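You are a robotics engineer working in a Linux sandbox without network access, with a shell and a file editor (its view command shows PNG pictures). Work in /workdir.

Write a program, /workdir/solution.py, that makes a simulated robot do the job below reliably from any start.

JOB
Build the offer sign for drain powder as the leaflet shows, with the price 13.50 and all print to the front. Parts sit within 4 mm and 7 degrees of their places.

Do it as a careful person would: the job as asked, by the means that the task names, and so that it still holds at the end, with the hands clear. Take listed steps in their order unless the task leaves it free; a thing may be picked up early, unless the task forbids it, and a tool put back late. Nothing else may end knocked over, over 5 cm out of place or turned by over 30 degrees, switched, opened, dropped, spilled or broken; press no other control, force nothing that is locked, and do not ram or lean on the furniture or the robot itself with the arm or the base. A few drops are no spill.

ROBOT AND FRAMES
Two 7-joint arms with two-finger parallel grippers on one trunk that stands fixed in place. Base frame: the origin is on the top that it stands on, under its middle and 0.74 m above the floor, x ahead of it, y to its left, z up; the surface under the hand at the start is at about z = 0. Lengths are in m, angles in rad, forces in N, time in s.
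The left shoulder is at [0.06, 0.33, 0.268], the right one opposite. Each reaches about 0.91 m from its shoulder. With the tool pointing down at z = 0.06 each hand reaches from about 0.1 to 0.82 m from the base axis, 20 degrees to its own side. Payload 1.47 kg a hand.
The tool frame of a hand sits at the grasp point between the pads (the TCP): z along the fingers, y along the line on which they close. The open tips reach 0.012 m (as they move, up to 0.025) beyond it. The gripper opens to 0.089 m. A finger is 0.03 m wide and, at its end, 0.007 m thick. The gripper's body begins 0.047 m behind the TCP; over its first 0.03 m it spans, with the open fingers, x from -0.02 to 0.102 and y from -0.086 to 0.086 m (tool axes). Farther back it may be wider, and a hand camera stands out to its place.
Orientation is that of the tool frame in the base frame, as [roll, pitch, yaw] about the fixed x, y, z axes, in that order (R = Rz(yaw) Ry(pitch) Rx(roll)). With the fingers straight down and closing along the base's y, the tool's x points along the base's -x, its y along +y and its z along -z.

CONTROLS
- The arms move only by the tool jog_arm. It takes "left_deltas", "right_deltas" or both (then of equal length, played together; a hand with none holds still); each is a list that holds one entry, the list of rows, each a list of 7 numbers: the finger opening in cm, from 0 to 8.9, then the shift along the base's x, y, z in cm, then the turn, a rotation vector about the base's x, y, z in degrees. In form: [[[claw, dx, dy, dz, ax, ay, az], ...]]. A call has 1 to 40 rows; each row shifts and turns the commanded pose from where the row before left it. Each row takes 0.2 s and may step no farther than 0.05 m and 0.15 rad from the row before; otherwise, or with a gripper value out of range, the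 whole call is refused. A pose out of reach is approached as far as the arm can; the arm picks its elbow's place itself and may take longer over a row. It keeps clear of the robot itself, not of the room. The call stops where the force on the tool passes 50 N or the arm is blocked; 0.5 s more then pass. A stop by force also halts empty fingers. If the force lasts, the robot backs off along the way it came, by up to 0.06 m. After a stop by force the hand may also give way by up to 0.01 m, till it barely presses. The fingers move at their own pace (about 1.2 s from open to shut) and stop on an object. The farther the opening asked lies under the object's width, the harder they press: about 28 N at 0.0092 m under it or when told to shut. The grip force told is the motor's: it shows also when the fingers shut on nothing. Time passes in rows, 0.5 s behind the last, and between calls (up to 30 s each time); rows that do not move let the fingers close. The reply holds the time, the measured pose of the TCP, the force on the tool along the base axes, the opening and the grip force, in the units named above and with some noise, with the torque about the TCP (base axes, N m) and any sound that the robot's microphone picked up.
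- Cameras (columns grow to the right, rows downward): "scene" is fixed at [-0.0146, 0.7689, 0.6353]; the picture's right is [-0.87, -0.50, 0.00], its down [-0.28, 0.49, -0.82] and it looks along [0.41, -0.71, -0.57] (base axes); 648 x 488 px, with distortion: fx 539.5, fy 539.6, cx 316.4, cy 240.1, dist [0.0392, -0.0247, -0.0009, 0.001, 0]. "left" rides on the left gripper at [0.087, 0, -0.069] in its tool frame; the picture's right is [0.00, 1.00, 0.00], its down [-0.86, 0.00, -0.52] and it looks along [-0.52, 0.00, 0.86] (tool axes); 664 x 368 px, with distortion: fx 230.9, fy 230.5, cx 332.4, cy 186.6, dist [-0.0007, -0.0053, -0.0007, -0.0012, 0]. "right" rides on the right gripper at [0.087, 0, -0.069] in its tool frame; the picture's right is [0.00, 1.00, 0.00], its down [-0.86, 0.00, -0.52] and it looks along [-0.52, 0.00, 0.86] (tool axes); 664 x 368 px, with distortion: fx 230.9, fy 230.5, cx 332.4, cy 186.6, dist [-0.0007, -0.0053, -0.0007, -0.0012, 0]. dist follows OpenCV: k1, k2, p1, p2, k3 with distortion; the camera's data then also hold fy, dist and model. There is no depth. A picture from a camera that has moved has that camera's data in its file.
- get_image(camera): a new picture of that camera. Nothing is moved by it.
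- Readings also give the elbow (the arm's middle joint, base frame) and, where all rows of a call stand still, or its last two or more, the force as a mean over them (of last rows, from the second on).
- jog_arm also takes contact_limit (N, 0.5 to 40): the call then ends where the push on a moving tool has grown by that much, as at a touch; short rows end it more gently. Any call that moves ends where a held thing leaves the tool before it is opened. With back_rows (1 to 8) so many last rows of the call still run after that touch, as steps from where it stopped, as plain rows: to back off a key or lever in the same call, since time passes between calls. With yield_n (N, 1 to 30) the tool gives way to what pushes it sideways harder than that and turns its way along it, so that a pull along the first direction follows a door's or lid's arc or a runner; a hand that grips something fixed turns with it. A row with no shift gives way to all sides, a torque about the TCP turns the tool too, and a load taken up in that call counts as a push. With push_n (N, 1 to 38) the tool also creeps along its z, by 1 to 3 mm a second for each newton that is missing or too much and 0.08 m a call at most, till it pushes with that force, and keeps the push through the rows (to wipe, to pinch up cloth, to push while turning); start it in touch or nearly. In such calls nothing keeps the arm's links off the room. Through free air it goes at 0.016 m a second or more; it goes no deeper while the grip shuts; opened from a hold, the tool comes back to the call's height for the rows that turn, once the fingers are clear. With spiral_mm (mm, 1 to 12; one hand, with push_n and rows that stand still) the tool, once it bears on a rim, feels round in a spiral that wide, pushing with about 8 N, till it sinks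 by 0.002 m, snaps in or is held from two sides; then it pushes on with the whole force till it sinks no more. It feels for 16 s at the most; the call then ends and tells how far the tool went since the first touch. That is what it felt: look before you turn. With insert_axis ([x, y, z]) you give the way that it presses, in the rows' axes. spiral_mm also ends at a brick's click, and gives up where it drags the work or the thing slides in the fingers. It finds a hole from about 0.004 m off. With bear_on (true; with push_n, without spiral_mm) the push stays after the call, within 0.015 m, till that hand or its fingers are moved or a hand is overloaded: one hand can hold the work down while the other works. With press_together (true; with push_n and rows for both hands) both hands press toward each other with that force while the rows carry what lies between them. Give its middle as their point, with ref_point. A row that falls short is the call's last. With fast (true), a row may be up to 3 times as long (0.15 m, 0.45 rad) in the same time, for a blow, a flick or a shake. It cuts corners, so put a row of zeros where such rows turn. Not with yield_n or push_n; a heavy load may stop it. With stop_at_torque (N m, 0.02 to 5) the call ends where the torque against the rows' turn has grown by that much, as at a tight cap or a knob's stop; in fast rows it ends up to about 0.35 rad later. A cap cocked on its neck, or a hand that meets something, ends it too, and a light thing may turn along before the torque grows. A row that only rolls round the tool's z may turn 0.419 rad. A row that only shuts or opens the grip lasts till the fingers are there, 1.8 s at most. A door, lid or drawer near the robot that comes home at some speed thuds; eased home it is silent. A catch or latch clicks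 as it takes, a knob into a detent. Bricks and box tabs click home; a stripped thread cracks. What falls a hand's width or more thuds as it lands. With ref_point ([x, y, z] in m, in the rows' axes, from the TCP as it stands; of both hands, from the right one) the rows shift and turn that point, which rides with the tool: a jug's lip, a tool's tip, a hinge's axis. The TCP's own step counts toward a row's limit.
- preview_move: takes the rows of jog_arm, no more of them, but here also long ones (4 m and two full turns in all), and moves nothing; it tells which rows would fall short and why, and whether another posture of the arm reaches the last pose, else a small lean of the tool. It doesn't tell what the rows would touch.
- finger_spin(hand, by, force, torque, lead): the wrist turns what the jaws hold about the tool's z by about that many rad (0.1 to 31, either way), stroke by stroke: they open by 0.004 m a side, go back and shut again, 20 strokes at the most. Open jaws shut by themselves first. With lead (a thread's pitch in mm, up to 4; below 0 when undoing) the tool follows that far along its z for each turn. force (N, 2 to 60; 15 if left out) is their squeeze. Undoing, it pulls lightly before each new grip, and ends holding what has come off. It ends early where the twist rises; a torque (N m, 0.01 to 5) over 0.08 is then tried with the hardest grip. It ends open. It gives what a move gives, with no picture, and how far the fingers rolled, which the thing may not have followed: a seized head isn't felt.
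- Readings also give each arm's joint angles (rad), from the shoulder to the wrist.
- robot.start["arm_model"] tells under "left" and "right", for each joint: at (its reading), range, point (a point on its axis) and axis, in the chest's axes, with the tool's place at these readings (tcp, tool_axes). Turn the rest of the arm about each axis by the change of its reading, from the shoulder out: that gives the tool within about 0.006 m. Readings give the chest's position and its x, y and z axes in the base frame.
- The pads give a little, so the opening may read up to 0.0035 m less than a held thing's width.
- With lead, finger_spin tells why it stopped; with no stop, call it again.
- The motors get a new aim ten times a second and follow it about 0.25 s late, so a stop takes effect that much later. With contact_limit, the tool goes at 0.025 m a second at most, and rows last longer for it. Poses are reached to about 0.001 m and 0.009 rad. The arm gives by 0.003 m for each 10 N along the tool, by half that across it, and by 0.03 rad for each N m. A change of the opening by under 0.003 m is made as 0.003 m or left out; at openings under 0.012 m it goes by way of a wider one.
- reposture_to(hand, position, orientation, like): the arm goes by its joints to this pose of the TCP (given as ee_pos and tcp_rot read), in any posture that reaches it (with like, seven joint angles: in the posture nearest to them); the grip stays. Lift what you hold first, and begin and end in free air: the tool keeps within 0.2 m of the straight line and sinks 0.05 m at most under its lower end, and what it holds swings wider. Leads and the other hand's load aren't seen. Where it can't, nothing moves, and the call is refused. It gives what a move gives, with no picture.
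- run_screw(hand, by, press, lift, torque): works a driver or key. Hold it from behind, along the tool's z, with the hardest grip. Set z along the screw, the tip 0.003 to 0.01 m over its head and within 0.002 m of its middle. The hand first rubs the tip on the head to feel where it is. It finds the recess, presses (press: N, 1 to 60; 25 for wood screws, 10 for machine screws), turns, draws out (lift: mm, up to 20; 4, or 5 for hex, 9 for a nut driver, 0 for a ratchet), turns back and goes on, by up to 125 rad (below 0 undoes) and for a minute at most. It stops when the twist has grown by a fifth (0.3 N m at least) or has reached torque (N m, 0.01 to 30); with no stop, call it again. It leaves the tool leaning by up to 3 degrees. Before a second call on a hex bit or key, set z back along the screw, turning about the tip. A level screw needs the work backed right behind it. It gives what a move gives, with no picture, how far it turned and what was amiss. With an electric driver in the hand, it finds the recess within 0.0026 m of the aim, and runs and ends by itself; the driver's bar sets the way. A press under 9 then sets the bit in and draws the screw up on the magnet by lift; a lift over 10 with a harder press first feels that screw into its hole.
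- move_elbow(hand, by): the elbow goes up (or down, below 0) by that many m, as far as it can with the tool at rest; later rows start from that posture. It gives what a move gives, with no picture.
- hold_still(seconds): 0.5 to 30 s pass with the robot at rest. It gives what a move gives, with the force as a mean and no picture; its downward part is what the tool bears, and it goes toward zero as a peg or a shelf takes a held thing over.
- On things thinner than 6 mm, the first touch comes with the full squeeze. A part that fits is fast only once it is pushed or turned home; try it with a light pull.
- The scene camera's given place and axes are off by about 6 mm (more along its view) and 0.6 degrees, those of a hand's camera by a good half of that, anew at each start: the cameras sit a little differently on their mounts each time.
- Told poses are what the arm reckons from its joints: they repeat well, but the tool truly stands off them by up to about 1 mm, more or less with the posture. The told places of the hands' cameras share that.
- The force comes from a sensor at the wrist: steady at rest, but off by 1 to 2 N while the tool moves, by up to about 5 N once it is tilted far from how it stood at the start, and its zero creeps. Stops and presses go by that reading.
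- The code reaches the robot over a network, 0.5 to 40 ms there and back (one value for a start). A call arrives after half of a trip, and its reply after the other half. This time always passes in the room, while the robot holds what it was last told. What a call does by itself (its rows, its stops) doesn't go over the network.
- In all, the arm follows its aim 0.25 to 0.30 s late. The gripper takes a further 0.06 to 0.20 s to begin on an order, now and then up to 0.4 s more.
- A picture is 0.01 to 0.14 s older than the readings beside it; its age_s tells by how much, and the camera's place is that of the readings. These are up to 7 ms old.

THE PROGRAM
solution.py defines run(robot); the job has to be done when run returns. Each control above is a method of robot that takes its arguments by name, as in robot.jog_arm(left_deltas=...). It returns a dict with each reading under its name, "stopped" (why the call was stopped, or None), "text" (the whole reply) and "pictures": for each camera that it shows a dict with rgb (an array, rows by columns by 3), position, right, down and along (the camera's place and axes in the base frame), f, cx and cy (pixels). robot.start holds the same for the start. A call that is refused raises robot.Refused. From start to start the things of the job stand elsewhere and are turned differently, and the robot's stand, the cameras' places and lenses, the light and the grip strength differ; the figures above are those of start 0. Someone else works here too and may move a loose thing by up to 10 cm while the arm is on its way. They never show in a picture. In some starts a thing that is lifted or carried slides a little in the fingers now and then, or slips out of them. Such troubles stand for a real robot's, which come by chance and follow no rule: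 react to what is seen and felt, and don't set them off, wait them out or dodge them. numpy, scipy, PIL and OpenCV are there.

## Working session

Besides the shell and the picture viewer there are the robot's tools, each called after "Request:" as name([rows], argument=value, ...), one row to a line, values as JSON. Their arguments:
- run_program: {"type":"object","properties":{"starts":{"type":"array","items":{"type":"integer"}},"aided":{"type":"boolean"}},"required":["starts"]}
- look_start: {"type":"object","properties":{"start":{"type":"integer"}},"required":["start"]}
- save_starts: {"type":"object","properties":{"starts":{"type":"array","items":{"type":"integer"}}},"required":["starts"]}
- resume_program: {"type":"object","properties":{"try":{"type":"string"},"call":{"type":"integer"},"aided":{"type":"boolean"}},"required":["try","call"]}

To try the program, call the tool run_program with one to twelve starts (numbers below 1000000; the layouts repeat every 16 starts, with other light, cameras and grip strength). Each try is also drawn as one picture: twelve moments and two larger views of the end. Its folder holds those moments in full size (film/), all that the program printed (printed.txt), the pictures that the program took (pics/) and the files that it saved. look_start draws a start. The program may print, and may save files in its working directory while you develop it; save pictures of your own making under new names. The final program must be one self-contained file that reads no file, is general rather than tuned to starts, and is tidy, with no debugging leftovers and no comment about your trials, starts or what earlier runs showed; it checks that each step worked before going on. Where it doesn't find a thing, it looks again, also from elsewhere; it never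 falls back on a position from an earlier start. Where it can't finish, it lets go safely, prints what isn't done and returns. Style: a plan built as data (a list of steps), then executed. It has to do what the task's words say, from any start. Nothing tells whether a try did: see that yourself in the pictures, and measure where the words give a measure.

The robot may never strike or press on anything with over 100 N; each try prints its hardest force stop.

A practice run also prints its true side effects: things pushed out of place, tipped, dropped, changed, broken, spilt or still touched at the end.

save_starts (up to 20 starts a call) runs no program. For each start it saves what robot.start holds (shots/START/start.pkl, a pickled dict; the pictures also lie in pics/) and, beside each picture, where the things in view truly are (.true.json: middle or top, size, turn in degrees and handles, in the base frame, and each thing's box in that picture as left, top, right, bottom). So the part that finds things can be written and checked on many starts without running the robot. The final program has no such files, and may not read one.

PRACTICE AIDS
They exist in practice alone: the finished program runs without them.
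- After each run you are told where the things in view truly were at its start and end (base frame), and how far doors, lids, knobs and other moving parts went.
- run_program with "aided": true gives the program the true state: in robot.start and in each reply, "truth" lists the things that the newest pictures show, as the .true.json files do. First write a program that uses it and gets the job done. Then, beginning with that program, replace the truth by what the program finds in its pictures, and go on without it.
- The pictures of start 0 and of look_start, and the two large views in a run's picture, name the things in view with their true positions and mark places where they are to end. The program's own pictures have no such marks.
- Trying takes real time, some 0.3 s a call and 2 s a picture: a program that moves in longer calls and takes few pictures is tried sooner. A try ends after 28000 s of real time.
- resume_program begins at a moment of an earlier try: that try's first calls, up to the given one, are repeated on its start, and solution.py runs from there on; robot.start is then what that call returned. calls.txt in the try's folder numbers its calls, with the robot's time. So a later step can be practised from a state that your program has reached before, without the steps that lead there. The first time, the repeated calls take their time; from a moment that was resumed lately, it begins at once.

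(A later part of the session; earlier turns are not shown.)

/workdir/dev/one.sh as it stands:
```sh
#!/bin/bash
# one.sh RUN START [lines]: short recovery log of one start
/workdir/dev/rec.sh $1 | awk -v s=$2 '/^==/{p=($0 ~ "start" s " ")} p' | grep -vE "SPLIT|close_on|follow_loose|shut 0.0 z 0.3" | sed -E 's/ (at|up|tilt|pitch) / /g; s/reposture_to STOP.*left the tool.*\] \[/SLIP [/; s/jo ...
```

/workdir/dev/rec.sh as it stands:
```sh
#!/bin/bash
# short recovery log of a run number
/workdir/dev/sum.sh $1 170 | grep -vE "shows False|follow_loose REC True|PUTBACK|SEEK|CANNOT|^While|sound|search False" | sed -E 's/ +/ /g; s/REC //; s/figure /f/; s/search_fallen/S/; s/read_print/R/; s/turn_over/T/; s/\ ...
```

```bash
cd /workdir; dev/one.sh 047 98 200 | grep -v "shut 0.0[0-9]* z 0.[23]" | head -70; sed -n '/Done: fit the figure 0/,$p' runs/047_start98/log.txt | grep -vE "shows(_front)? True figure|True (post|head|drain)" | cut -c1-190 | head -50
```

```text
== 047_start98 9 done; stops 53 graze 0
 [81] shut 0.0029 z 0.0522
 [152] S drain powder card [244 -207 10] [0.2 1 0] err [-0.3 -0.4 -0.2] 90/90
 [171] R False 0.00 drain powder card [245 -207 11] [0.2 1 0] err [0.1 -0.5 0.6] 89/90
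 [179] T right w52 34 left 1
 [180] shut 0.0519 z 0.0296
 [182] free_slots [('base', 26, 0)] of 1
 [234] shows_in_slot True 4 shots
 [234] R True 0.56 drain powder card [229 -100 64] [-1 0 0] err [0.6 -0.5 0.6] 90/90
 [250] T left w3 30 left 0
 [251] shut 0.0029 z 0.0698
 [253] free_slots [('card', -60, 1), ('base', 0, 1)] of 2
 [310] shows_in_slot True 4 shots
 [310] R False 0.00 drain powder card [269 -319 36] [0 0 1] err [-0.5 0.6 0.1] 0/0
 [331] shut 0.0029 z 0.0521
 [379] shut 0.0121 z 0.1010
 [440] S post [230 -224 10] [0.7 0.7 0] err [-2.2 -1.7 4.1] 90/90
 [461] R True 0.00 post [232 -223 6.8] [0 1 0] err [-0.7 -0.4 0.8] 90/90
 [471] T right w20 45 left 0
 [472] shut 0.02 z 0.0283
 [474] free_slots [('base', 0, 1), ('base', 0, 1)] of 2
 [497] shows_in_slot True 4 shots
 [497] R True 0.00 post [281 -100 74] [0 0 1] err [-0.3 -0.6 0.9] 0/0
 [518] shut 0.0341 z 0.0282
 [560] S head [184 -165 17] [0 1 0] err [-0.3 0.1 0.3] 90/90
 [580] R True 1.04 head [185 -166 18] [0 -1 0] err [0.3 -0.2 1.1] 90/90
 [597] T left w40 0 left 2
 [598] shut 0.04 z 0.0271
 [600] free_slots [] of 0
 [606] DOWN [219 119 18] [220 120 17] t90 > [220 120 17] t90
 [626] R True 1.13 head [220 120 17] [0 -1 0] err [0 0.3 0.4] 90/90
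 [643] T right w40 45 left 1
 [644] shut 0.04 z 0.0302
 [646] free_slots [] of 0
 [657] NOWAY right [213 128 273] [0.5 -0.5 -0.7] the right arm finds no way: it found no way th
 [657] NOWAY right [211 129 259] [0.5 -0.5 -0.7] the right arm finds no way: it found no way th
 [657] NOWAY right [211 129 259] [0.5 -0.5 -0.7] the right arm finds no way: it found no way th
 [661] SLIPJ [229 110 259] w 0.0279 t 1067
 [665] DOWN [220 120 76] [166 -3 17] t90 > [166 -3 17] t90
 [707] S head [165 -1.5 17] [0 1 0] err [-1 1.5 0.7] 90/90
 [738] R True 1.05 head [166 -4 18] [0 -1 0] err [0.1 -1 1] 90/90
 [746] T right w40 45 left 1
 [747] shut 0.04 z 0.0308
 [749] free_slots [] of 0
 [755] DOWN [220 120 86] [221 122 86] t90 > [221 122 86] t90
 [785] R True 1.05 head [220 123 86] [-1 0 0] err [-0.2 1.1 0.2] 90/90
 [803] T right w34 45 left 0
 [804] shut 0.0341 z 0.1027
 [806] free_slots [] of 0
 [812] DOWN [220 120 19] [221 122 20] t0 > [220 121 20] t0
 [843] R True 0.78 head [219 122 19] [0 0 1] err [-0.2 1.4 -0.3] 0/0
 [865] shut 0.0341 z 0.0284
 [895] shut 0.0048 z 0.0495
 [960] S f1 [286 133 3.6] [-0.1 1 0] err [0.8 -0.7 0.6] 87/90
 [989] R False 0.00 f1 [285 134 2.7] [0 1 0] err [-0.4 0.6 -0.3] 90/90
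 [998] T left w34 0 left 1
 [999] shut 0.0341 z 0.0246
 [1001] free_slots [] of 0
 [1007] DOWN [220 119 2.9] [220 119 3] t90 > [220 120 3] t90
 [1027] R False 0.00 f1 [219 120 2.6] [0 1 0] err [-0.2 0.5 -0.4] 90/90
 [1046] T right w34 45 left 0
 [1047] shut 0.0341 z 0.0274
 [1049] free_slots [('head', -63, 1), ('head', -63, 1), ('head', -24, 1)] of 9
 [1075] shows_in_slot True 4 shots
 [1075] R True 0.25 f1 [272 -37 172] [0 0 -1] err [-0.4 -0.9 -0.2] 180/180
 [1082] T right w5 45 left 1
 [1083] shut 0.0048 z 0.1892
 [1085] free_slots [] of 0
 [1091] DOWN [219 240 20] [220 245 18] t92 > [220 245 17] t90
 [1123] R True 0.34 f1 [219 244 17] [1 0 0] err [-0.5 -0.1 0.5] 90/90
Done: fit the figure 0.
   [1302] choose_hold offer card right shift 0 pitch 0 x -1
   [1316] follow True card holder by [ 1.9  2.3 -0.2] 0.94 card holder err [ 0.   1.3 -0.3] yaw -0.8 tilt 0 |
   [1319] follow True card holder by [ 0.2 -1.  -0.1] 0.93 card holder err [ 0.2  0.3 -0.4] yaw -0.8 tilt 0 |
   [1322] shut 0.0029 z 0.0945
   [1322] close_on True w 0.0029
   [1323] held offer card err [-1.4  0.3 -0.9] yaw -0.7 tilt 0 w 0.0029
   [1325] held offer card err [-1.  -0.1  0. ] yaw 0.2 tilt 0 w 0.0029
   [1325] has_slid False offer card
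   [1332] held offer card err [-0.8 -0.3 -0.9] yaw 0.2 tilt 1 w 0.0029
   [1332] follow True base by [-0.  -0.1 -0.4] 0.70 base err [-0.1 -0.1  0.2] yaw -0.4 tilt 0 | post err [ 0.  -0.5  0.3] yaw -0.6 tilt 0 | head err [-0.  -0.7  0.5] yaw -0.7 tilt 0 |
   [1335] held offer card err [-0.8 -0.9 -0.8] yaw 0.2 tilt 0 w 0.0029
   [1335] follow True base by [-0.1 -0.3  0.2] 0.75 base err [-0.2 -0.4  0.4] yaw -0.2 tilt 0 | post err [ 0.5 -0.6  0.5] yaw -0.0 tilt 0 | head err [ 0.9 -0.5  0.8] yaw 0.3 tilt 0 |
   [1338] jog_arm STOP stopped in row 11 (right hand): the force on the tool changed by as much as [-1.4 -0.2  0.7] [294.3 -99.4 244.4] w 0.0029 t 2208.7
   [1339] jog_arm STOP stopped in row 7 (right hand): the force on the tool changed by as much as  [-1.7 -0.4  1.1] [294.7 -99.4 244.1] w 0.0029 t 2210.6
   [1343] held offer card err [-0.3 -0.6 -0.3] yaw 0.2 tilt 1 w 0.0029
   [1343] follow True base by [0.2 0.1 0.1] 0.71 base err [-0.  -0.3  0.5] yaw -0.4 tilt 0 | post err [ 1.6 -0.7  0.6] yaw 0.6 tilt 0 | head err [ 3.1 -0.8  0.8] yaw 1.8 tilt 0 |
   [1347] jog_arm STOP stopped in row 12 (right hand): the force on the tool changed by as much as [-1.2 -0.1  1. ] [302.1 -98.9 242.7] w 0.0029 t 2220.5
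   [1349] insert True [ -0.3   5.8 -11.2] t 2225.8
   [1352] follow True base by [-4.9  2.3 -0.1] 0.62 base err [-5.   2.   0.4] yaw -4.1 tilt 0 | post err [-2.5  0.3  0.7] yaw -2.1 tilt 1 | head err [-0.1 -0.3  1.1] yaw -0.9 tilt 1 |
   [1352] shows True offer card 0.38 offer card err [-84.9  -3.7 192.3] yaw -0.9 tilt 97
Done: fit the offer card.
   [1357] follow True base by [ 5.2 -3.4 -0.2] 0.68 base err [ 0.3 -1.4  0.2] yaw -0.4 tilt 0 | post err [ 1.1 -1.5  0.4] yaw 0.7 tilt 1 | head err [ 1.7 -1.5  0.6] yaw 1.2 tilt 1 |
   [1357] shows False offer card 0.50 offer card err [-84.8  -3.7 192.2] yaw 1.2 tilt 97
   [1357] shows_front False figure 5 [14.4 18.2  1.4 32.8 24.5 -9.5 36.8]
   [1357] shows_front False figure 3 [21.3 51.8 34.7 57.1 26.8  8.3 41.4]
   [1357] shows_front False figure 0 [46.4 28.5 26.  14.3 25.3 33.3 33.6]
   [1362] follow True base by [ 0.  -0.2 -0.3] 0.81 base err [ 0.3 -1.6 -0.1] yaw -0.4 tilt 0 | post err [ 0.5 -1.4 -0. ] yaw -0.4 tilt 1 | head err [ 0.3 -1.1  0.1] yaw -1.0 tilt 1 |
   [1362] shows False offer card 0.31 offer card err [-87.6  -3.4 191.8] yaw -1.0 tilt 97
   [1367] follow True base by [-0.4  0.3  0.2] 0.97 base err [-0.1 -1.4  0.2] yaw -0.4 tilt 0 | post err [ 0.1 -1.6  0.1] yaw -0.2 tilt 1 | head err [-0.1 -1.8  0.1] yaw -0.7 tilt 1 |
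   [1367] shows False offer card 0.20 offer card err [-88.3  -4.7 191.9] yaw -0.7 tilt 97
   [1372] follow True base by [ 0.  -0.1 -0.1] 0.98 base err [-0.  -1.4  0.1] yaw -0.4 tilt 0 | post err [ 0.2 -1.3 -0.1] yaw -0.3 tilt 1 | head err [-0.1 -1.2 -0.1] yaw -0.9 tilt 1 |
   [1372] shows False offer card 0.42 offer card err [-88.2  -3.7 191.7] yaw -0.9 tilt 97
Stopped: no picture shows these in their places: offer card. Not done: check the sign.
```

```bash
cd /workdir; cat dev/p3_vision.py; cat dev/w1.py dev/ld.py
```

```text
# ---------------------------------------------------------------- pictures

def ramp(values, low, high):
    return np.clip((values - low) / (high - low), 0, 1)


def lookup(image, pixels):
    """An image's values between its pixels, for any array of (column, row)."""
    flat = pixels.reshape(-1, 2).astype(np.float32)
    count = len(flat)
    flat = np.vstack([flat, np.zeros((-count % 1000 or 1000, 2), np.float32)]).reshape(-1, 1000, 2)
    values = cv2.remap(image, flat, None, cv2.INTER_LINEAR, borderMode=cv2.BORDER_REPLICATE)
    return values.reshape(-1, *image.shape[2:])[:count].reshape(pixels.shape[:-1] + image.shape[2:])


class Shot:
    """A picture of a hand's camera, in colours relative to the table's, and the robot at that time."""

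    def __init__(self, picture, arm):
        self.lens, self.arm = picture, arm
        axes = np.transpose([picture[name] for name in ("right", "down", "along")])
        self.told = frame(picture["position"], Rotation.from_matrix(axes).as_rotvec())
        self.drift = np.eye(4)
        self.tools = {each: each.pose for each in arm.rig.arms.values()}
        self.robot = [block for each in self.tools for block in each.blocks()
                      if distances(self.told[None, :3, 3], [block])[0] > 0.01] + TRUNK
        self.image = cv2.GaussianBlur(picture["rgb"].astype(np.float32), (0, 0), 0.6)
        self.white = self._table_colour()
        self.image /= self.white

    def _table_colour(self):
        spots = np.mgrid[0:0.55:0.01, -0.6:0.6:0.01, 0:1].reshape(3, -1).T
        pixels, seen = self.sight(spots)
        weights = np.linalg.norm(spots[seen] - self.camera[:3, 3], axis=1) ** -2.0
        colours = lookup(self.image, pixels[seen]) + 1
        plain = colours.max(axis=1) < 1.5 * colours.min(axis=1)
        order = np.flatnonzero(plain)[colours[plain].sum(axis=1).argsort()]
        share = np.cumsum(weights[order]) / max(weights[order].sum(), 1e-9)
        usual = colours[order[(share > 0.5) & (share < 0.8)]]
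        return np.median(usual if len(usual) else self.image.reshape(-1, 3) + 1, axis=0)

    @property
    def camera(self):
        return self.told @ self.arm.mount @ self.drift

    def pose_of(self, thing):
        """Where a body or a hand was when the picture was taken."""
        if isinstance(thing, Arm):
            return self.tools[thing]
        return thing.place if thing.parent is None else self.pose_of(thing.parent) @ thing.place

    def project(self, points):
        """Pixels and depths of points."""
        local = apply(inverse(self.camera), points)
        depth = local[..., 2]
        x, y = (np.clip(local[..., k] / np.maximum(depth, 1e-3), -2.5, 2.5) for k in (0, 1))
        k1, k2, p1, p2, k3 = self.lens.get("dist", np.zeros(5))
        r2 = x * x + y * y
        radial = 1 + r2 * (k1 + r2 * (k2 + r2 * k3))
        bent_x = x * radial + 2 * p1 * x * y + p2 * (r2 + 2 * x * x)
        bent_y = y * radial + p1 * (r2 + 2 * y * y) + 2 * p2 * x * y
        pixels = np.stack([self.lens["f"] * bent_x + self.lens["cx"],
                           self.lens.get("fy", self.lens["f"]) * bent_y + self.lens["cy"]], axis=-1)
        return pixels, np.where(r2 < 4.5, depth, -1.0)

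    def sight(self, points, bodies=()):
        """Pixels of points, and which of them the picture shows past the robot and these bodies."""
        pixels, depth = self.project(points)
        rows, columns = self.image.shape[:2]
        seen = (depth > 0.02) & (pixels > 4).all(axis=1) & (pixels < (columns - 5, rows - 24)).all(axis=1)
        blocks = self.robot + [block for body in bodies for block in body.blocks(self.pose_of(body))]
        seen[seen] = ~hidden(self.camera[:3, 3], points[seen], blocks)
        return pixels, seen


class Trace(NamedTuple):
    """Points on a body's edges, and where a picture shows those edges."""
    shot: Shot
    body: Body
    points: np.ndarray
    normals: np.ndarray
    found: np.ndarray
    lengths: np.ndarray
    strengths: np.ndarray
    axes: np.ndarray

    def errors(self):
        pixels = self.shot.project(apply(self.shot.pose_of(self.body), self.points))[0]
        return ((pixels - self.found) * self.normals).sum(axis=1)

    def matched(self):
        """For each point, the length of edge that the picture bears out, in pixels."""
        return self.lengths * (np.abs(self.errors()) < 1) * ramp(self.strengths, 0, 0.3)


def trace(shot, body, bodies, reach):
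    """Searches across a body's edges, so many pixels far, for steps in the picture."""
    pose = shot.pose_of(body)
    start, end, *faces = body.edges.transpose(1, 0, 2)
    view = apply(inverse(pose), shot.camera[:3, 3]) - (start + end) / 2
    distance = np.linalg.norm(view, axis=1)
    least, most = np.sort([(view * face).sum(axis=1) / distance for face in faces], axis=0)
    clear = ((most > 0.03) & (least < 0.03)) | ((least > 0.25) & (reach < 2))
    length = np.linalg.norm(end - start, axis=1)
    pixel = distance / shot.lens["f"]
    counts = np.where(clear & (length > 4 * pixel), np.maximum((length / pixel - 4) // 3, 1), 0).astype(int)
    edge = np.repeat(np.arange(len(counts)), counts)
    rank = np.arange(len(edge)) - np.repeat(np.cumsum(counts) - counts, counts) - (counts[edge] - 1) / 2
    stride = (3 * pixel / length)[edge, None] * (end - start)[edge]
    points = (start + end)[edge] / 2 + rank[:, None] * stride

    pixels, seen = shot.sight(apply(pose, points), bodies)
    points, pixels = points[seen], pixels[seen]
    along = shot.project(apply(pose, points + stride[seen]))[0] - pixels
    lengths = np.linalg.norm(along, axis=1) + 1e-9
    along /= lengths[:, None]
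    normals = along[:, ::-1] * (1, -1)
    offsets = np.arange(-reach - 0.75, reach + 0.8, 0.25)
    probes = (pixels[:, None, None] + offsets[:, None, None] * normals[:, None, None]
              + np.array([-1, 0, 1])[:, None] * along[:, None, None])
    profiles = lookup(shot.image, probes).mean(axis=2)
    steps, offsets = np.linalg.norm(profiles[:, 4:] - profiles[:, :-4], axis=2), offsets[3:-3]
    before, here, after = steps[:, :-2], steps[:, 1:-1], steps[:, 2:]
    peaks = np.where((here > before) & (here >= after), here * np.exp(-(offsets / reach) ** 2), 0)
    best = np.arange(len(points)), peaks.argmax(axis=1)
    bend = np.minimum(before[best] - 2 * here[best] + after[best], -1e-6)
    shifts = offsets[best[1]] + np.clip(0.125 * (before[best] - after[best]) / bend, -0.25, 0.25)
    strengths = np.where(peaks[best] > 0, ramp(here[best], 0.025, 0.13), 0)
    return Trace(shot, body, points, normals, pixels + shifts[:, None] * normals, lengths, strengths,
                 np.abs(stride[seen]).argmax(axis=1))


class Unknown:
    """A pose that a fit may change: owner.name, by about these amounts along and about its own axes."""

    def __init__(self, owner, name, millimetres, degrees, anchor=None):
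        self.owner, self.name = owner, name
        self.spread = np.r_[np.ones(3) * millimetres / 1000, np.ones(3) * np.radians(degrees)] + 1e-6
        self.anchor = self.value if anchor is None else anchor

    @property
    def value(self):
        return getattr(self.owner, self.name)

    def axes(self, shot, body):
        """Its frame in the room and the way it shifts the body in the shot; None if it doesn't."""
        if isinstance(self.owner, Body):
            return (shot.pose_of(self.owner), 1) if body.rides_on(self.owner) else None
        return (shot.camera, -1) if self.owner in (shot, shot.arm) else None


def fit(shots, traced, unknowns, bodies, reaches):
    """Changes the unknowns till the traced bodies' edges lie on the steps in the pictures."""
    stiffness = np.concatenate([unknown.spread for unknown in unknowns]) ** -2.0
    for reach in reaches:
        traces = [trace(shot, body, bodies, reach) for shot in shots for body in traced]
        for _ in range(3):
            strays = np.concatenate([twist(inverse(each.anchor) @ each.value) for each in unknowns])
            matrix, pull = np.diag(stiffness), -stiffness * strays
            for each in traces:
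                shot, errors = each.shot, each.errors()
                weights = (each.strengths ** 2 * np.minimum(each.lengths / 3, 1) / 0.6
                           / (1 + (errors / max(0.35, reach / 4)) ** 2))
                points = apply(shot.pose_of(each.body), each.points)
                local = apply(inverse(shot.camera), points)
                inward = -(each.normals * local[:, :2]).sum(axis=1) / local[:, 2]
                gradient = (np.c_[each.normals, inward] * shot.lens["f"] / local[:, 2:]) @ shot.camera[:3, :3].T
                slopes = np.zeros((len(points), len(stiffness)))
                for k, unknown in enumerate(unknowns):
                    if found := unknown.axes(shot, each.body):
                        pose, sign = found
                        moments = np.cross(points - pose[:3, 3], gradient)
                        slopes[:, 6 * k:6 * k + 6] = sign * np.c_[gradient @ pose[:3, :3], moments @ pose[:3, :3]]
                matrix += slopes.T @ (weights[:, None] * slopes)
                pull -= slopes.T @ (weights * errors)
            for unknown, step in zip(unknowns, np.linalg.solve(matrix, pull).reshape(-1, 6)):
                setattr(unknown.owner, unknown.name, unknown.value @ frame(step[:3], step[3:]))


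def outline_match(shots, body, bodies):
    """The share of a body's outline that the pictures bear out, and its length in view, in pixels."""
    traces = [trace(shot, body, bodies, 2) for shot in shots]
    in_view = sum(each.lengths.sum() for each in traces)
    return sum(each.matched().sum() for each in traces) / max(in_view, 1), in_view


def least_match(shot, traced, bodies):
    """The share of the outlines that a picture bears out: of the edges along or across, whichever is less."""
    traces = [trace(shot, body, bodies, 2) for body in traced]
    matched, lengths, axes = map(np.concatenate, zip(*[(each.matched(), each.lengths, each.axes) for each in traces]))
    return min(matched[axes == axis].sum() / (lengths[axes == axis].sum() + 3)
               for axis in (0, 1 if traced[0].thick else 2))


def surface_colours(shot, body, bodies):
    """Colours at spots on a body's faces, the area of each in pixels, and its box's colour."""
    spots, areas, names = [], [], []
    grid = np.mgrid[-0.75:0.76:0.25, -0.75:0.76:0.25].reshape(2, -1).T
    for box in body.boxes:
        pose, half = box.block(shot.pose_of(body))
        view = apply(inverse(pose), shot.camera[:3, 3])
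        for axis in range(3):
            face = np.insert(grid, axis, np.sign(view[axis]), axis=1) * half
            height = max(abs(view[axis]) - half[axis], 0)
            area = 4 * np.delete(half, axis).prod() / len(grid) * shot.lens["f"] ** 2
            spots.append(apply(pose, face))
            areas.append(area * height / np.linalg.norm(view - face, axis=1) ** 3)
            names += [box.colour] * len(grid)
    pixels, seen = shot.sight(np.vstack(spots), bodies)
    return lookup(shot.image, pixels[seen]), np.concatenate(areas)[seen], np.array(names)[seen]


def likeness(colours, name):
    """From 0 to 1, how well colours go by a name."""
    light = colours.mean(axis=-1)
    red, green, blue = np.moveaxis(np.log(colours + 0.02), -1, 0)
    warm, sunny = red - green, green - blue
    plain = ramp(np.abs(warm), 0.5, 0.25) * ramp(np.abs(sunny), 0.5, 0.25)
    if name == "red":
        return ramp(warm, 0.3, 0.6) * ramp(sunny - warm, 0, -0.3)
    if name == "yellow":
        return ramp(np.maximum(warm, sunny), 0.25, 0.5)
    if name == "printed":
        return ramp(np.abs(warm + 0.03), 0.06, 0.14)
    if name == "dark":
        return plain * ramp(light, 0.7, 0.55)
    if name == "table":
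        return plain * ramp(light, 0.55, 0.72) * ramp(light, 1.27, 1.15)
    return plain * ramp(light, 0.45, 0.62)


def colour_match(shots, body, bodies):
    """How well the pictures show a body's colours where it is thought to be; a half if it is unseen."""
    colours, areas, names = map(np.concatenate, zip(*[surface_colours(shot, body, bodies) for shot in shots]))
    matches = []
    for name in {box.colour for box in body.boxes}:
        weights = np.minimum(areas[names == name], 10)
        matches.append((weights @ likeness(colours[names == name], name) + 2.5) / (weights.sum() + 5))
    return min(matches)


CELL = 0.004
FIELD = np.moveaxis(np.mgrid[-0.16:0.7:CELL, -0.76:0.76:CELL], 0, -1)


def plan_view(shots, height, colour, bodies):
    """Maps of a level plane: how well each cell is seen, and that times a colour, bare table and sharp steps."""
    spots = np.insert(FIELD.reshape(-1, 2), 2, height, axis=1)
    maps = np.zeros((4, len(spots)), np.float32)
    for shot in shots:
        pixels, seen = shot.sight(spots, bodies)
        view = shot.camera[:3, 3] - spots[seen]
        weights = (view[:, 2] / np.linalg.norm(view, axis=1)) ** 3
        colours = lookup(shot.image, pixels)
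        green = np.log(colours[:, 1] + 0.05).reshape(FIELD.shape[:2])
        steps = ramp(np.hypot(*np.gradient(green)).ravel()[seen], 0.07, 0.25)
        maps[:, seen] += weights * [np.ones(len(view)), likeness(colours[seen], colour),
                                    likeness(colours[seen], "table"), steps]
    taken = [TRUNK[1]] + [body.blocks()[0] for body in bodies if body.parent is None]
    maps[:, distances(spots * (1, 1, 0) + (0, 0, 0.01), taken) < 0.012] = 0
    return maps.reshape(-1, *FIELD.shape[:2])


def candidates(shots, body, bodies, count):
    """The poses, up to a half turn, where the table shows the most of a patch like the body's foot."""
    foot = body.boxes[0]
    weight, coloured, bare, steps = plan_view(shots, foot.top, foot.colour, bodies)
    yaws = np.radians(np.arange(0, 180, 5))
    span = int(np.hypot(foot.width, foot.depth) / 2 / CELL) + 6
    dx, dy = np.mgrid[-span:span + 1, -span:span + 1] * CELL
    scores = np.ones((len(yaws), *weight.shape), np.float32)
    for score, yaw in zip(scores, yaws):
        outside = np.maximum(np.abs(dx * np.cos(yaw) + dy * np.sin(yaw)) - foot.width / 2,
                             np.abs(dy * np.cos(yaw) - dx * np.sin(yaw)) - foot.depth / 2)
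        for region, wanted, power in [(outside < 0, 0.3 * coloured + 0.7 * (weight - bare), 3),
                                      ((outside > 0) & (outside < 0.014), bare, 1),
                                      (np.abs(outside) < 0.7 * CELL, steps, 1)]:
            kernel = np.float32(region / region.sum())
            score *= (cv2.filter2D(wanted, -1, kernel) / (cv2.filter2D(weight, -1, kernel) + 0.04)) ** power
    poses, least = [], max(0.02, 0.3 * scores.max())
    for _ in range(count):
        turn, row, column = np.unravel_index(scores.argmax(), scores.shape)
        if scores[turn, row, column] > least:
            poses.append(frame((*FIELD[row, column], 0), (0, 0, yaws[turn])))
        scores[:, np.linalg.norm(FIELD - FIELD[row, column], axis=2) < 0.02] = 0
    return poses


def seek_leaflet(shots, bodies):
    """The block of a sheet, facing the robot, that covers the most printed paper; None if there is too little."""
    cell = 0.0125
    grid = np.moveaxis(np.mgrid[0.01:0.25:0.02, 0:0.95:cell, -0.8:0.8:cell], 0, -1)[..., [1, 2, 0]]
    printed, brush = np.zeros(grid.shape), np.ones((25, 25))
    for shot in shots:
        light = np.log(shot.image[..., 1] + 0.1)
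        ink = cv2.morphologyEx(light, cv2.MORPH_BLACKHAT, brush)
        paper = ramp(light + ink, 0.1, 0.2) * cv2.dilate(ramp(ink, 0.15, 0.4), brush)
        pixels, seen = shot.sight(grid.reshape(-1, 3), bodies)
        weights = seen * (lookup(paper, pixels) - 0.3) / np.maximum(shot.project(grid)[1].ravel(), 0.2) ** 3
        printed += (grid - shot.camera[:3, 3]) * weights.reshape(*grid.shape[:3], 1) / len(shots)
    best, block = 0.4, None
    for yaw in np.radians(np.arange(-135, -44, 3)):
        sheet, scores = frame(turn=(0, 0, yaw)) @ SHEET_LEAN, 0
        for layer, up in zip(printed @ sheet[:3, 1], grid[:, 0, 0, 2] / sheet[2, 2]):
            line = apply(sheet, np.linspace((-SHEET.width / 2, 0, up), (SHEET.width / 2, 0, up), 100))
            kernel = np.histogram2d(*line[:, :2].T, 45, [(-22.5 * cell, 22.5 * cell)] * 2)[0] / 100 / len(grid)
            scores = scores + cv2.filter2D(layer, -1, kernel, borderType=cv2.BORDER_CONSTANT)
        if scores.max() > best:
            foot = grid[0].reshape(-1, 3)[scores.argmax()] * (1, 1, 0)
            best, block = scores.max(), SHEET.block(frame(foot) @ sheet)
    return block


def slide_misfits(before, after, part, slides):
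    """How unlike two pictures show the top of a thin part in the fingers, had it sunk by each of these lengths."""
    width, _, height = part.size
    near = np.sign(apply(inverse(after.pose_of(part)), after.camera[:3, 3])[0])
    corner = np.array([near * min(width / 2, 0.04), 0, height])
    line = np.vstack([np.linspace((-near * width / 2, 0, height), corner, 60),
                      np.linspace(corner, corner - (0, 0, 0.015 * (width < 0.08)), 20)])
    misfits = np.zeros(len(slides))
    for aside in (-0.001, 0, 0.001):
        points = line + (0, aside, 0)
        pixels = before.project(apply(before.pose_of(part), points))[0]
        sunk = after.project(apply(after.pose_of(part), points - slides[:, None, None] * (0, 0, 1)))[0]
        weights = np.linalg.norm(np.gradient(pixels, axis=0), axis=1) * (pixels[:, 1] < len(before.image) - 28)
        change = (np.log(lookup(after.image, sunk) * after.white + 10)
                  - np.log(lookup(before.image, pixels) * before.white + 10))
        change -= np.clip(np.median(change[:, weights > 0], axis=1, keepdims=True), -0.25, 0.25)
        misfits += np.minimum(np.abs(change).mean(axis=2), 0.5) @ weights
    return misfits


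def bridge_contrast(shots, head, bodies):
    """How much lighter the middle of the head's front row is than that of its slotted back row."""
    spots = np.array([(x, y, head.boxes[0].top) for y in (TILE_ROW, CARD_ROW) for x in (-0.003, 0, 0.003)])
    contrast = 0.0
    for shot in shots:
        pixels, seen = shot.sight(apply(shot.pose_of(head), spots), bodies)
        if seen.all():
            front, back = lookup(shot.image, pixels)[:, 0].reshape(2, 3).mean(axis=1)
            contrast += np.log((front + 0.02) / (back + 0.02))
    return contrast


GLYPHS = """
    ..####.. ...##... .#####.. .#####.. .######. ######## ..####..
    .##..##. ..###... .#...##. .#...##. .##..... ......## .##..##.
    .##..##. ...##... .....##. .....##. .##..... .....##. .##..##.
    ##....## ...##... .....##. .....##. .#####.. .....##. .##..##.
    ##....## ...##... ....##.. ..####.. .....##. ....##.. ..####..
    ##....## ...##... ....##.. .....##. ......## ....##.. .##..##.
    ##....## ...##... ...##... ......## ......## ...##... ##....##
    .##..##. ...##... ..##.... ......## ......## ...##... ##....##
    .##..##. ...##... .##..... .#...##. .#...##. ..##.... .##..##.
    ..####.. ..####.. .######. .#####.. .#####.. ..##.... ..####..
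"""
FIGURES = "0123578"
LEGIBLE, PLAIN = 0.45, 0.6


def standardised(patch):
    """A patch of print without its shading from top to bottom, scaled to unit length."""
    rows = np.arange(len(patch))
    patch = patch - np.polyval(np.polyfit(rows, patch.mean(axis=1), 1), rows)[:, None]
    return np.float32(patch / (np.linalg.norm(patch) + 1e-9))


def figure_scores(shot, tile, bodies, share=0.9):
    """How like each of the figures a tile's front is; None if the picture doesn't show this share of it well."""
    pose = shot.pose_of(tile)
    z, x = np.mgrid[0.0635:0.018:-0.001, -0.0135:0.014:0.001]
    pixels, seen = shot.sight(apply(pose, np.c_[x.ravel(), np.full(x.size, -0.0026), z.ravel()]), bodies)
    pixels = pixels.reshape(*x.shape, 2)
    if seen.mean() < share or cv2.contourArea(np.float32(pixels[[0, 0, -1, -1], [0, -1, -1, 0]])) < 120:
        return None
    ink = -np.log(lookup(shot.image, pixels)[..., 1] + 0.05)
    ink.flat[~seen] = np.median(ink.flat[seen])
    cells = np.array([[[mark == "#" for mark in row] for row in line.split()] for line in GLYPHS.split("\n")[1:-1]])
    scores = []
    for glyph in np.float32(cells.transpose(1, 0, 2)):
        shape = standardised(cv2.GaussianBlur(cv2.resize(glyph, (22, 40)), (0, 0), 1.5))
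        scores.append(max((standardised(ink[row:row + 40, column:column + 22]) * shape).sum()
                          for row in range(7) for column in range(7)))
    return np.array(scores)
# w1.py RUNDIR partname n n n : crops round the part with its outline at the pose of the last moment
exec(open('/workdir/dev/ld.py').read())
def crops(shots,part,job,r=45,z=4):
    ims=[]
    for s in shots:
        p=s.project(apply(part.pose,part.middle))[0]; x,y=int(np.clip(p[0],r,664-r)),int(np.clip(p[1],r,368-r))
        ims.append(draw(s,[part],job.scene.bodies,z,(x-r,y-r,x+r,y+r),1.2)[::-1,::-1])
    return ims
def last_shots(d,n,k=4):
    fs=[f for f in sorted(glob.glob(d+'/s*.pkl'),key=lambda f:int(os.path.basename(f)[1:-4])) if int(os.path.basename(f)[1:-4])<=n][-k:]
    job=None; shots=[]
    for f in fs: job,s=moment(f,job); shots.append(s)
    return job,shots
if sys.argv[0].endswith('w1.py'):
    job,shots=last_shots(sys.argv[1],int(sys.argv[3])); part=job.kit[sys.argv[2]]
    print(truth(job,part)); job.scene.follow_loose(shots,part); grid(crops(shots,part,job,60 if part.size.max()>.1 else 40,3 if part.size.max()>.1 else 4),4)
import sys, pickle, glob, os
os.environ['OMP_NUM_THREADS']='1'
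import numpy as np, cv2
src=''.join(open(f'/workdir/dev/{p}').read() for p in sorted(os.listdir('/workdir/dev')) if p[0]=='p' and p[1].isdigit() and p.endswith('.py'))
exec(compile(src,'sol','exec'))
np.set_printoptions(precision=1, suppress=True, linewidth=200)
TN = {'base': 'sign base', 'head': 'sign head', 'post': 'sign post', **{f'figure {d}': f'figure {w} tile' for d, w in zip('0123578', 'zero one two three five seven eight'.split())}}

def rehome(job):
    spots = {**{f'figure {d}': k for d, k in zip('5820317', range(7))}}
    fresh = make_kit(); job.homes = {}
    for name, b in job.kit.items():
        t = fresh.get(name) or (fresh[f'tile {spots[name]}'] if name in spots else fresh['product card %d' % (name != 'drain powder card')])
        if t.parent: job.homes[b] = Slot(job.kit[t.parent.name], t.place, t.parent.size[2] - t.place[2, 3])
class FakeRobot:
    class Refused(Exception): pass
def moment(path, job=None):
    d=pickle.load(open(path,'rb'))
    if job is None:
        r=FakeRobot(); r.start=d['state']; job=Job(r)
    job.rig.state=dict(d['state'])
    old=list(job.kit.values()) if not hasattr(job,'_orig') else job._orig
    job._orig=old
    fresh=make_kit()
    job.kit.clear()
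    for name,boxes,slots,par,place in d['kit']:
        twin=fresh.get(name) or make_kit()['tile 0' if name.startswith('figure ') else 'product card 0']
        twin.name=name; job.kit[name]=twin
    for name,boxes,slots,par,place in d['kit']:
        b=job.kit[name]; b.place=place; b.parent=None if par is None else job.rig.arms.get(par) or job.kit[par]
    job.scene.leaflet=d.get('leaflet'); job.scene.wobbly=[job.kit[n] for n in d['wobbly']]
    for a in job.arms:
        a.mount,a.calibrated=d['mounts'][a.side]; a.aim=a.pose
    rehome(job)
    shot=Shot(d['pic'],job.rig.arms[d['side']])
    return job,shot
def truth(job,body):
    return {t['name']: t for t in job.rig.state.get('truth', [])}.get(TN.get(body.name, body.name))
def versus(job, body):
    t = truth(job,body)
    if not t or not body.located: return ''
    c = apply(body.pose, (0, 0, t['size'][2] / 2))
    return f"{body.name} err {(c - t['centre']) * 1000} yaw {(np.degrees(heading(body.pose)) - t['yaw'] + 90) % 180 - 90:.1f} tilt {t['tilt']}"
def draw(shot, bodies, allb, scale=2, crop=None, gain=1.6):
    im=cv2.resize(np.clip(shot.lens['rgb']*gain,0,255).astype(np.uint8),None,fx=scale,fy=scale,interpolation=cv2.INTER_CUBIC)
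    for b in bodies:
        t=trace(shot,b,allb,1.5)
        px=shot.project(apply(shot.pose_of(b),t.points))[0]
        for p in px: cv2.circle(im,tuple(int(round(v)) for v in (p+.5)*scale-.5),1,(0,255,0),-1)
    if crop: x0,y0,x1,y1=crop; im=im[y0*scale:y1*scale,x0*scale:x1*scale]
    return im
def grid(ims,cols,out='/workdir/a.png'):
    h=max(i.shape[0] for i in ims); w=max(i.shape[1] for i in ims)
    G=np.zeros((h*((len(ims)+cols-1)//cols),w*cols,3),np.uint8)
    for k,i in enumerate(ims): G[k//cols*h:k//cols*h+i.shape[0],k%cols*w:k%cols*w+i.shape[1]]=i
    cv2.imwrite(out,G[...,::-1])
```

```bash
cd /workdir; dev/one.sh 047 96 200 | grep -v "shut 0.0[0-9]* z 0.[23]" | tail -42; for s in 95 97 99 100; do dev/one.sh 047 $s 200 | grep -E "^==|SLIP| S |shows_in" | tr '\n' ';' | cut -c1-700; echo; done
```

```text
 [1014] R True 0.31 f1 [323 112 173] [0 0 1] err [0.1 -0.5 0.1] 0/0
 [1035] shut 0.0047 z 0.1851
 [1093] shut 0.0047 z 0.0504
 [1149] S f3 [342 284 2.7] [0.1 1 0] err [0.2 0.3 -0.3] 90/90
 [1169] R True 0.33 f3 [342 284 2.5] [0 -1 0] err [0.5 0.3 -0.5] 90/90
 [1187] rub [-90 0 0] [0.1 0.5 0] [0.5 -3.5 5.2]
 [1190] shift f3 [342 284 2.5] [0 -1 0] err [1.6 0.8 -0.5] 90/90
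 [1220] R True 0.33 f3 [341 284 2.3] [0 -1 0] err [0.4 0.4 -0.7] 90/90
 [1254] rub [-150 -54 0] [-148 -52 0] [3.8 -0.5 3.8]
 [1257] shift f3 [192 231 2.3] [0 -1 0] err [1.5 3.5 -0.7] 90/90
 [1285] R True 0.30 f3 [190 228 2] [0 -1 0] err [-0.2 0.4 -1] 90/90
 [1305] T right w34 0 left 1
 [1306] shut 0.034 z 0.0249
 [1308] free_slots [] of 0
 [1314] DOWN [219 240 2.2] [219 240 3] t90 > [219 240 3] t90
 [1346] R True 0.32 f3 [219 239 2.2] [0 -1 0] err [0.5 -0.1 -0.8] 90/90
 [1357] T left w34 45 left 0
 [1358] shut 0.034 z 0.0281
 [1360] free_slots [('figu', -54, 1), ('head', 24, 1), ('head', 24, 1)] of 6
 [1419] shows_in_slot True 4 shots
 [1419] R True 0.36 f3 [383 453 37] [0 0 1] err [-0.3 1 -0.3] 0/0
 [1431] shut 0.0047 z 0.0500
 [1435] SLIPJ [383 453 200] w 0.0 t 2578
 [1483] S f3 [394 427 34] [-1 0 0] err [0.6 0.5 -0.1] 91/90
 [1504] R True 0.21 f3 [394 427 34] [1 0 0] err [0.4 0.5 -0.5] 90/90
 [1513] T left w5 45 left 0
 [1514] shut 0.0051 z 0.0509
 [1516] free_slots [('figu', 0, 1), ('figu', -54, 1), ('head', -24, 1)] of 7
 [1547] shows_in_slot True 4 shots
 [1547] R True 0.33 f3 [404 402 37] [0 0 1] err [1 -0.5 -0.7] 0/0
 [1559] shut 0.0047 z 0.0501
 [1592] shut 0.0047 z 0.0506
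 [1647] S f5 [248 582 17] [-1 -0.2 0] err [6.5 -10 0] 89/90
 [1688] S f5 [246 588 16] [-1 -0.2 0] err [4 -4.6 -0.1] 90/90
 [1730] S f5 [377 -122 25] [-0.8 0.6 0.1] err [135 -715 8.4] 82/90
 [1788] S f5 [247 593 14] [-1 0 -0.1] err [5.5 0.1 -2.3] 98/90
 [1831] S NOT FOUND
 [1860] S NOT FOUND
 [1880] S NOT FOUND
 [1901] S f5 [364 -143 23] [-0.9 -0.2 0.2] err [122 -736 6.3] 77/90
 [1942] S NOT FOUND
Stopped: the f5 has fallen and is not to be found. Not done: fit the figure 5, fit the figure 0
== 047_start95 10 done; stops 34 graze 0; [283] S f1 [358 68 18] [-0.1 0.9 -0.5] err [0.6 -1.2 2.6] 118/64; [357] shows_in_slot True 4 shots; [478] S f3 [389 347 4.1] [0 1 -0.1] err [1.1 0.9 1.1] 95/90; [512] SLIPJ [386 400 59] w 0.0225 t 914; [555] S f3 [388 370 2.9] [0.1 1 0] err [1.2 0.9 -0.1] 92/90; [591] SLIPJ [393 409 96] w 0.0225 t 1060; [612] S f3 [377 434 3.9] [-0.2 1 0] err [1 0.5 0.9] 91/90; [713] shows_in_slot True 4 shots; [934] S NOT FOUND; [954] S f5 [346 304 16] [-1 0 0] err [1.2 1.1 -0.9] 90/90; [990] SLIPJ [380 400 60] w 0.0 t 1804; [1032] S f5 [398 405 3.1] [0.2 1 0] err [0.9 0.7 0.1] 93/90; [1066] SLIPJ [403 324 115] w 0.0221 t 1940; [1087] S f5 [400 351 2.5] [0.1 1 0] er

== 047_start97 10 done; stops 36 graze 2; [282] S NOT FOUND; [302] S f3 [608 515 5.5] [-0.1 1 0.1] err [-0.4 -2.3 2.5] 85/90; [419] shows_in_slot True 4 shots; [520] S f5 [175 389 3.6] [-0.1 1 0.1] err [0.5 0.5 0.6] 86/90; [696] shows_in_slot True 4 shots;

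== 047_start99 10 done; stops 17 graze 0; [257] S f1 [199 230 5.3] [0 1 0.1] err [0.8 0.3 2.3] 84/90; [326] shows_in_slot True 4 shots;

== 047_start100 10 done; stops 16 graze 0;
```

```bash
cd /workdir; grep -n -B7 "left the tool" runs/047_start95/log.txt | grep -v "may_graze" | sed -E 's/^[0-9]+[-:] +//; s/stopped in row ([0-9]+) \((left|right) hand\): /r\1 /; s/the force on the tool changed.{10,16} \[/[/' | cut -c1-130; echo; grep -E "follow_loose|search_fallen" runs/047_start96/log.txt | tail -14 | cut -c1-100
```

```text
[478] search_fallen REC figure 3 at [389.1 347.9   4.1] up [ 0.   1.  -0.1] err [1.1 0.9 1.1] tilt 95/90
[500] follow_loose REC True 4 shots 0.74
[500] read_print REC False 0.00 figure 3 at [388.3 348.    2.2] up [ 0.  1. -0.] err [ 0.3  1.  -0.8] tilt 90/90
[508] jog_arm STOP r12 [-0.7  0.8 -0.1] [387.7 372.1  27.9] w 0.0443 t 909.8
[509] turn_over REC left w34 pitch 45 left 0
[510] shut 0.034 z 0.0284
[510] close_on True w 0.034
[512] jog_arm STOP r2 the held thing left the tool; the commanded p [-0.5  0.9 -0.1] [386.3 400.5  59.3] w 0.0225 t 914.8
--
[576] follow_loose REC True 4 shots 0.72
[576] read_print REC False 0.00 figure 3 at [387.8 370.6   2.2] up [ 0.  1. -0.] err [ 0.8  0.6 -0.8] tilt 90/90
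[585] jog_arm STOP r12 [-0.5  1.1  0.5] [387.1 375.6  25.4] w 0.0443 t 1049.1
[586] turn_over REC left w34 pitch 60 left 0
[587] shut 0.034 z 0.0259
[587] close_on True w 0.034
[589] free_slots REC [('figu', -54, 1), ('figu', 0, 1), ('head', 24, 1)] of 8
[591] jog_arm STOP r3 the held thing left the tool; the commanded p [-0.5  0.8 -0.3] [393.  409.6  96.4] w 0.0225 t 1060.8
169:While standing the figure 3 up: the left hand was stopped: r3 the held thing left the tool; the commanded pose is now the meas
--
[954] search_fallen REC figure 5 at [346.2 304.1  16.1] up [-1.  0. -0.] err [ 1.2  1.1 -0.9] tilt 90/90
[975] follow_loose REC True 4 shots 0.87
[975] read_print REC True 0.23 figure 5 at [346.  303.5  16.9] up [-1. -0.  0.] err [ 1.   0.5 -0.1] tilt 90/90
[983] turn_over REC left w5 pitch 0 left 1
[984] shut 0.0048 z 0.0258
[984] close_on True w 0.0048
[986] free_slots REC [] of 0
[990] jog_arm STOP r11 the held thing left the tool; the commanded  [-0.3 -0.2  0.1] [380.  400.1  60.3] w 0.0 t 1804.5
--
[1053] follow_loose REC True 4 shots 0.74
[1053] read_print REC True 0.29 figure 5 at [398.8 405.2   1.8] up [ 0. -1.  0.] err [ 0.8  0.2 -1.2] tilt 90/90
[1061] jog_arm STOP r11 [-0.2 -0.9  1.3] [400.4 381.1  27.7] w 0.0441 t 1929.8
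[1062] turn_over REC left w34 pitch 45 left 0
[1063] shut 0.034 z 0.0287
[1063] close_on True w 0.034
[1065] free_slots REC [('figu', -54, 1), ('figu', -54, 1), ('figu', -81, 1)] of 7
[1066] jog_arm STOP r3 the held thing left the tool; the commanded p [-0.2 -0.7  0.6] [403.  324.2 115.5] w 0.0221 t 1940.4
274:While standing the figure 5 up: the left hand was stopped: r3 the held thing left the tool; the commanded pose is now the meas

   [1647] search_fallen REC figure 5 at [248.5 582.5  17. ] up [-1.  -0.2  0. ] err [  6.5 -10.5  -0
   [1668] follow_loose REC False 4 shots 0.00
   [1688] search_fallen REC figure 5 at [246.  588.4  16.9] up [-1.  -0.2  0. ] err [ 4.  -4.6 -0.1]
   [1709] follow_loose REC False 4 shots 0.00
   [1730] search_fallen REC figure 5 at [ 377.  -122.4   25.4] up [-0.8  0.6  0.1] err [ 135.  -715.
   [1760] follow_loose REC False 4 shots 0.00
   [1788] search_fallen REC figure 5 at [247.5 593.1  14.7] up [-1.  -0.  -0.1] err [ 5.5  0.1 -2.3]
   [1810] follow_loose REC False 4 shots 0.00
   [1831] search_fallen REC NOT FOUND
   [1860] search_fallen REC NOT FOUND
   [1880] search_fallen REC NOT FOUND
   [1901] search_fallen REC figure 5 at [ 364.8 -143.2   23.3] up [-0.9 -0.2  0.2] err [ 122.8 -736.
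   [1922] follow_loose REC False 4 shots 0.00
   [1942] search_fallen REC NOT FOUND
```

```bash
cd /workdir; sed -n '/^   \[316\] free_slots/,/^   \[432\]/p' runs/047_start93/log.txt | sed -E 's/stopped in row ([0-9]+) \((left|right) hand\): /r\1 /; s/the force on the tool changed.{10,16} \[/[/' | cut -c1-110 | head -30; for s in 93 94 95 96 97 98 99; do grep -A2 "shows_in_slot" runs/047_start$s/log.txt | grep -E "follow_loose|read_print" | paste - - | sed -E 's/ +/ /g; s/follow_loose REC //; s/\[[0-9]+\] read_print REC//; s/ at .* err / /; s/figure /f/; s/drain powder //' | head -9; done
```

```text
   [316] free_slots REC [('base', 26, 0), ('base', -26, 0)] of 2
   [323] jog_arm STOP r9 [-0.6 -0.4  1.4] [ 305.3 -200.5   78.5] w 0.0519 t 583.4
   [324] jog_arm STOP r6 [-0.6 -0.1  1.7] [ 305.5 -200.3   78.5] w 0.0519 t 585.1
   [330] jog_arm STOP r4 [-0.7 -0.3  1.1] [ 310.5 -200.2   84.6] w 0.0519 t 590.8
   [331] jog_arm STOP r5 [-0.6 -0.7  1.3] [ 310.5 -200.2   84.6] w 0.0519 t 592.3
   [337] jog_arm STOP r9 [-0.7 -0.1  1.2] [ 305.9 -200.6   84.4] w 0.0519 t 599.0
   [338] jog_arm STOP r6 [ 0.  -0.8  1.5] [ 305.8 -200.6   84.4] w 0.0519 t 600.7
   [344] jog_arm STOP r9 [-0.5 -0.5  1.2] [ 306.5 -200.1   84.5] w 0.0519 t 607.3
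   [345] jog_arm STOP r6 [-0.1 -0.9  1.6] [ 306.7 -200.1   84.4] w 0.0519 t 609.1
   [351] jog_arm STOP r9 [-0.6 -0.4  1. ] [ 305.2 -200.3   84.5] w 0.0519 t 615.6
   [352] jog_arm STOP r5 [-0.4 -0.2  1.7] [ 305.6 -200.1   84.4] w 0.0519 t 617.2
   [358] jog_arm STOP r9 [-0.7 -0.2  1.3] [ 305.5 -201.6   84.2] w 0.0519 t 623.8
   [359] jog_arm STOP r6 [-0.5 -0.9  1.3] [ 305.2 -201.6   84.3] w 0.0519 t 625.5
   [365] jog_arm STOP r10 [-0.5 -0.2  1.3] [ 306.3 -199.6   84.4] w 0.0519 t 632.2
   [366] jog_arm STOP r6 [-0.5 -0.1  1.4] [ 306.4 -199.6   84.4] w 0.0519 t 633.9
   [372] jog_arm STOP r9 [-0.5 -0.3  1.1] [ 307.3 -200.1   84.2] w 0.0519 t 640.6
   [373] jog_arm STOP r5 [-0.6 -0.4  1.4] [ 307.8 -200.1   84.2] w 0.0519 t 642.1
   [379] jog_arm STOP r10 [-0.4 -0.6  0.7] [ 303.8 -200.5   84.4] w 0.0519 t 648.9
   [380] jog_arm STOP r6 [-0.6 -0.1  1.3] [ 303.9 -200.5   84.3] w 0.0519 t 650.6
   [386] jog_arm STOP r9 [-0.6 -0.4  1.3] [ 306.7 -201.5   84.2] w 0.0519 t 657.3
   [387] jog_arm STOP r5 [-0.8 -0.1  1.5] [ 306.9 -201.4   84.2] w 0.0519 t 658.9
   [393] jog_arm STOP r9 [-0.5 -0.4  1.3] [ 304.5 -199.2   84.4] w 0.0519 t 665.5
   [394] jog_arm STOP r5 [-0.3 -0.1  1.6] [ 305.  -199.1   84.4] w 0.0519 t 667.0
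   [400] jog_arm STOP r10 [-0.5 -0.2  0.9] [ 304.6 -201.9   84.4] w 0.0519 t 673.9
   [401] jog_arm STOP r6 [-0.6  0.2  1.1] [ 304.7 -202.    84.5] w 0.0519 t 675.6
   [407] jog_arm STOP r9 [-0.4 -0.6  1.1] [ 306.8 -199.3   84.1] w 0.0519 t 682.3
   [408] jog_arm STOP r6 [-0.3 -0.3  0.9] [ 307.2 -199.2   83.9] w 0.0519 t 684.0
   [409] jog_arm STOP r2 the held thing left the tool; the commanded p [-0.2 -0.4  0.2] [ 306.4 -198.9   93.5]
While standing the drain powder card up: the left hand was stopped: r2 the held thing left the tool; the comma
   [432] search_fallen REC drain powder card at [ 322.4 -199.1   43.5] up [-0.  1. -0.] err [ 0.4 -0.1 -0.5] t
 [487] True 4 shots 0.53	  True 0.61 card [ 3.1 -0. 0.1] tilt 90/90
 [544] True 4 shots 0.41	  False 0.00 card [ -0.2 29.3 -13.4] tilt 0/13
 [1005] True 4 shots 0.95	  True 0.31 f0 [ 0.8 0.6 -0.4] tilt 0/0
 [1401] True 4 shots 0.56	  False 0.00 f0 [ 7.2 -25.9 2.2] tilt 0/90
 [1801] True 4 shots 0.98	  True 0.22 f0 [ 0.3 1.1 -0.7] tilt 180/180
 [1896] True 4 shots 0.92	  True 0.31 f0 [ 0.6 0.1 -0.7] tilt 0/0
 [313] True 4 shots 0.27	  True 0.37 card [3.3 2.7 0.3] tilt 90/90
 [498] True 4 shots 0.77	  False 0.00 card [ 0.1 -0.1 0.3] tilt 0/180
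 [995] True 4 shots 0.54	  False 0.00 f5 [-1.8 3.3 2.6] tilt 2/180
 [1020] True 4 shots 0.53	  False 0.00 f5 [ -0.8 -24.7 5.6] tilt 2/68
 [1077] True 4 shots 0.08	  False 0.00 f5 [ 1.2 19.3 4.6] tilt 2/90
 [1112] True 4 shots 0.55	  False 0.00 f5 [ -0.8 -24.7 5.6] tilt 2/63
 [1151] True 4 shots 0.60	  False 0.00 f5 [-0.7 15.4 5.6] tilt 2/113
 [1186] True 4 shots 0.56	  False 0.00 f5 [-0.7 -8.7 5.6] tilt 2/115
 [1221] True 4 shots 0.52	  False 0.00 f5 [-0.8 14.4 5.6] tilt 2/113
 [357] True 4 shots 0.76	  True 0.35 f1 [ 1.4 -1.3 -0.6] tilt 0/0
 [713] True 4 shots 0.99	  True 0.17 f3 [-0.2 0.4 -0.2] tilt 180/180
 [1166] True 4 shots 0.49	  True 0.36 f5 [-0.4 1.6 -0.5] tilt 0/3
 [269] True 4 shots 0.95	  True 0.00 post [ 0.3 -0. 0.3] tilt 0/180
 [1014] True 4 shots 0.80	  True 0.31 f1 [ 0.1 -0.5 0.1] tilt 0/0
 [1419] True 4 shots 0.97	  True 0.36 f3 [-0.3 1. -0.3] tilt 0/0
 [1547] True 4 shots 0.82	  True 0.33 f3 [ 1. -0.5 -0.7] tilt 0/0
 [419] True 4 shots 0.99	  True 0.30 f3 [ 0. 0. -0.3] tilt 0/0
 [696] True 4 shots 0.47	  True 0.26 f5 [ 0.8 -0.6 -0.4] tilt 0/1
 [234] True 4 shots 0.87	  True 0.56 card [ 0.6 -0.5 0.6] tilt 90/90
 [310] True 4 shots 0.92	  False 0.00 card [-0.5 0.6 0.1] tilt 0/0
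 [497] True 4 shots 0.94	  True 0.00 post [-0.3 -0.6 0.9] tilt 0/0
 [1075] True 4 shots 0.97	  True 0.25 f1 [-0.4 -0.9 -0.2] tilt 180/180
 [1169] True 4 shots 0.73	  True 0.30 f1 [-0.5 -1.7 -0.2] tilt 0/0
 [326] True 4 shots 0.95	  True 0.33 f1 [-1.2 -0.3 -0.6] tilt 0/0
```

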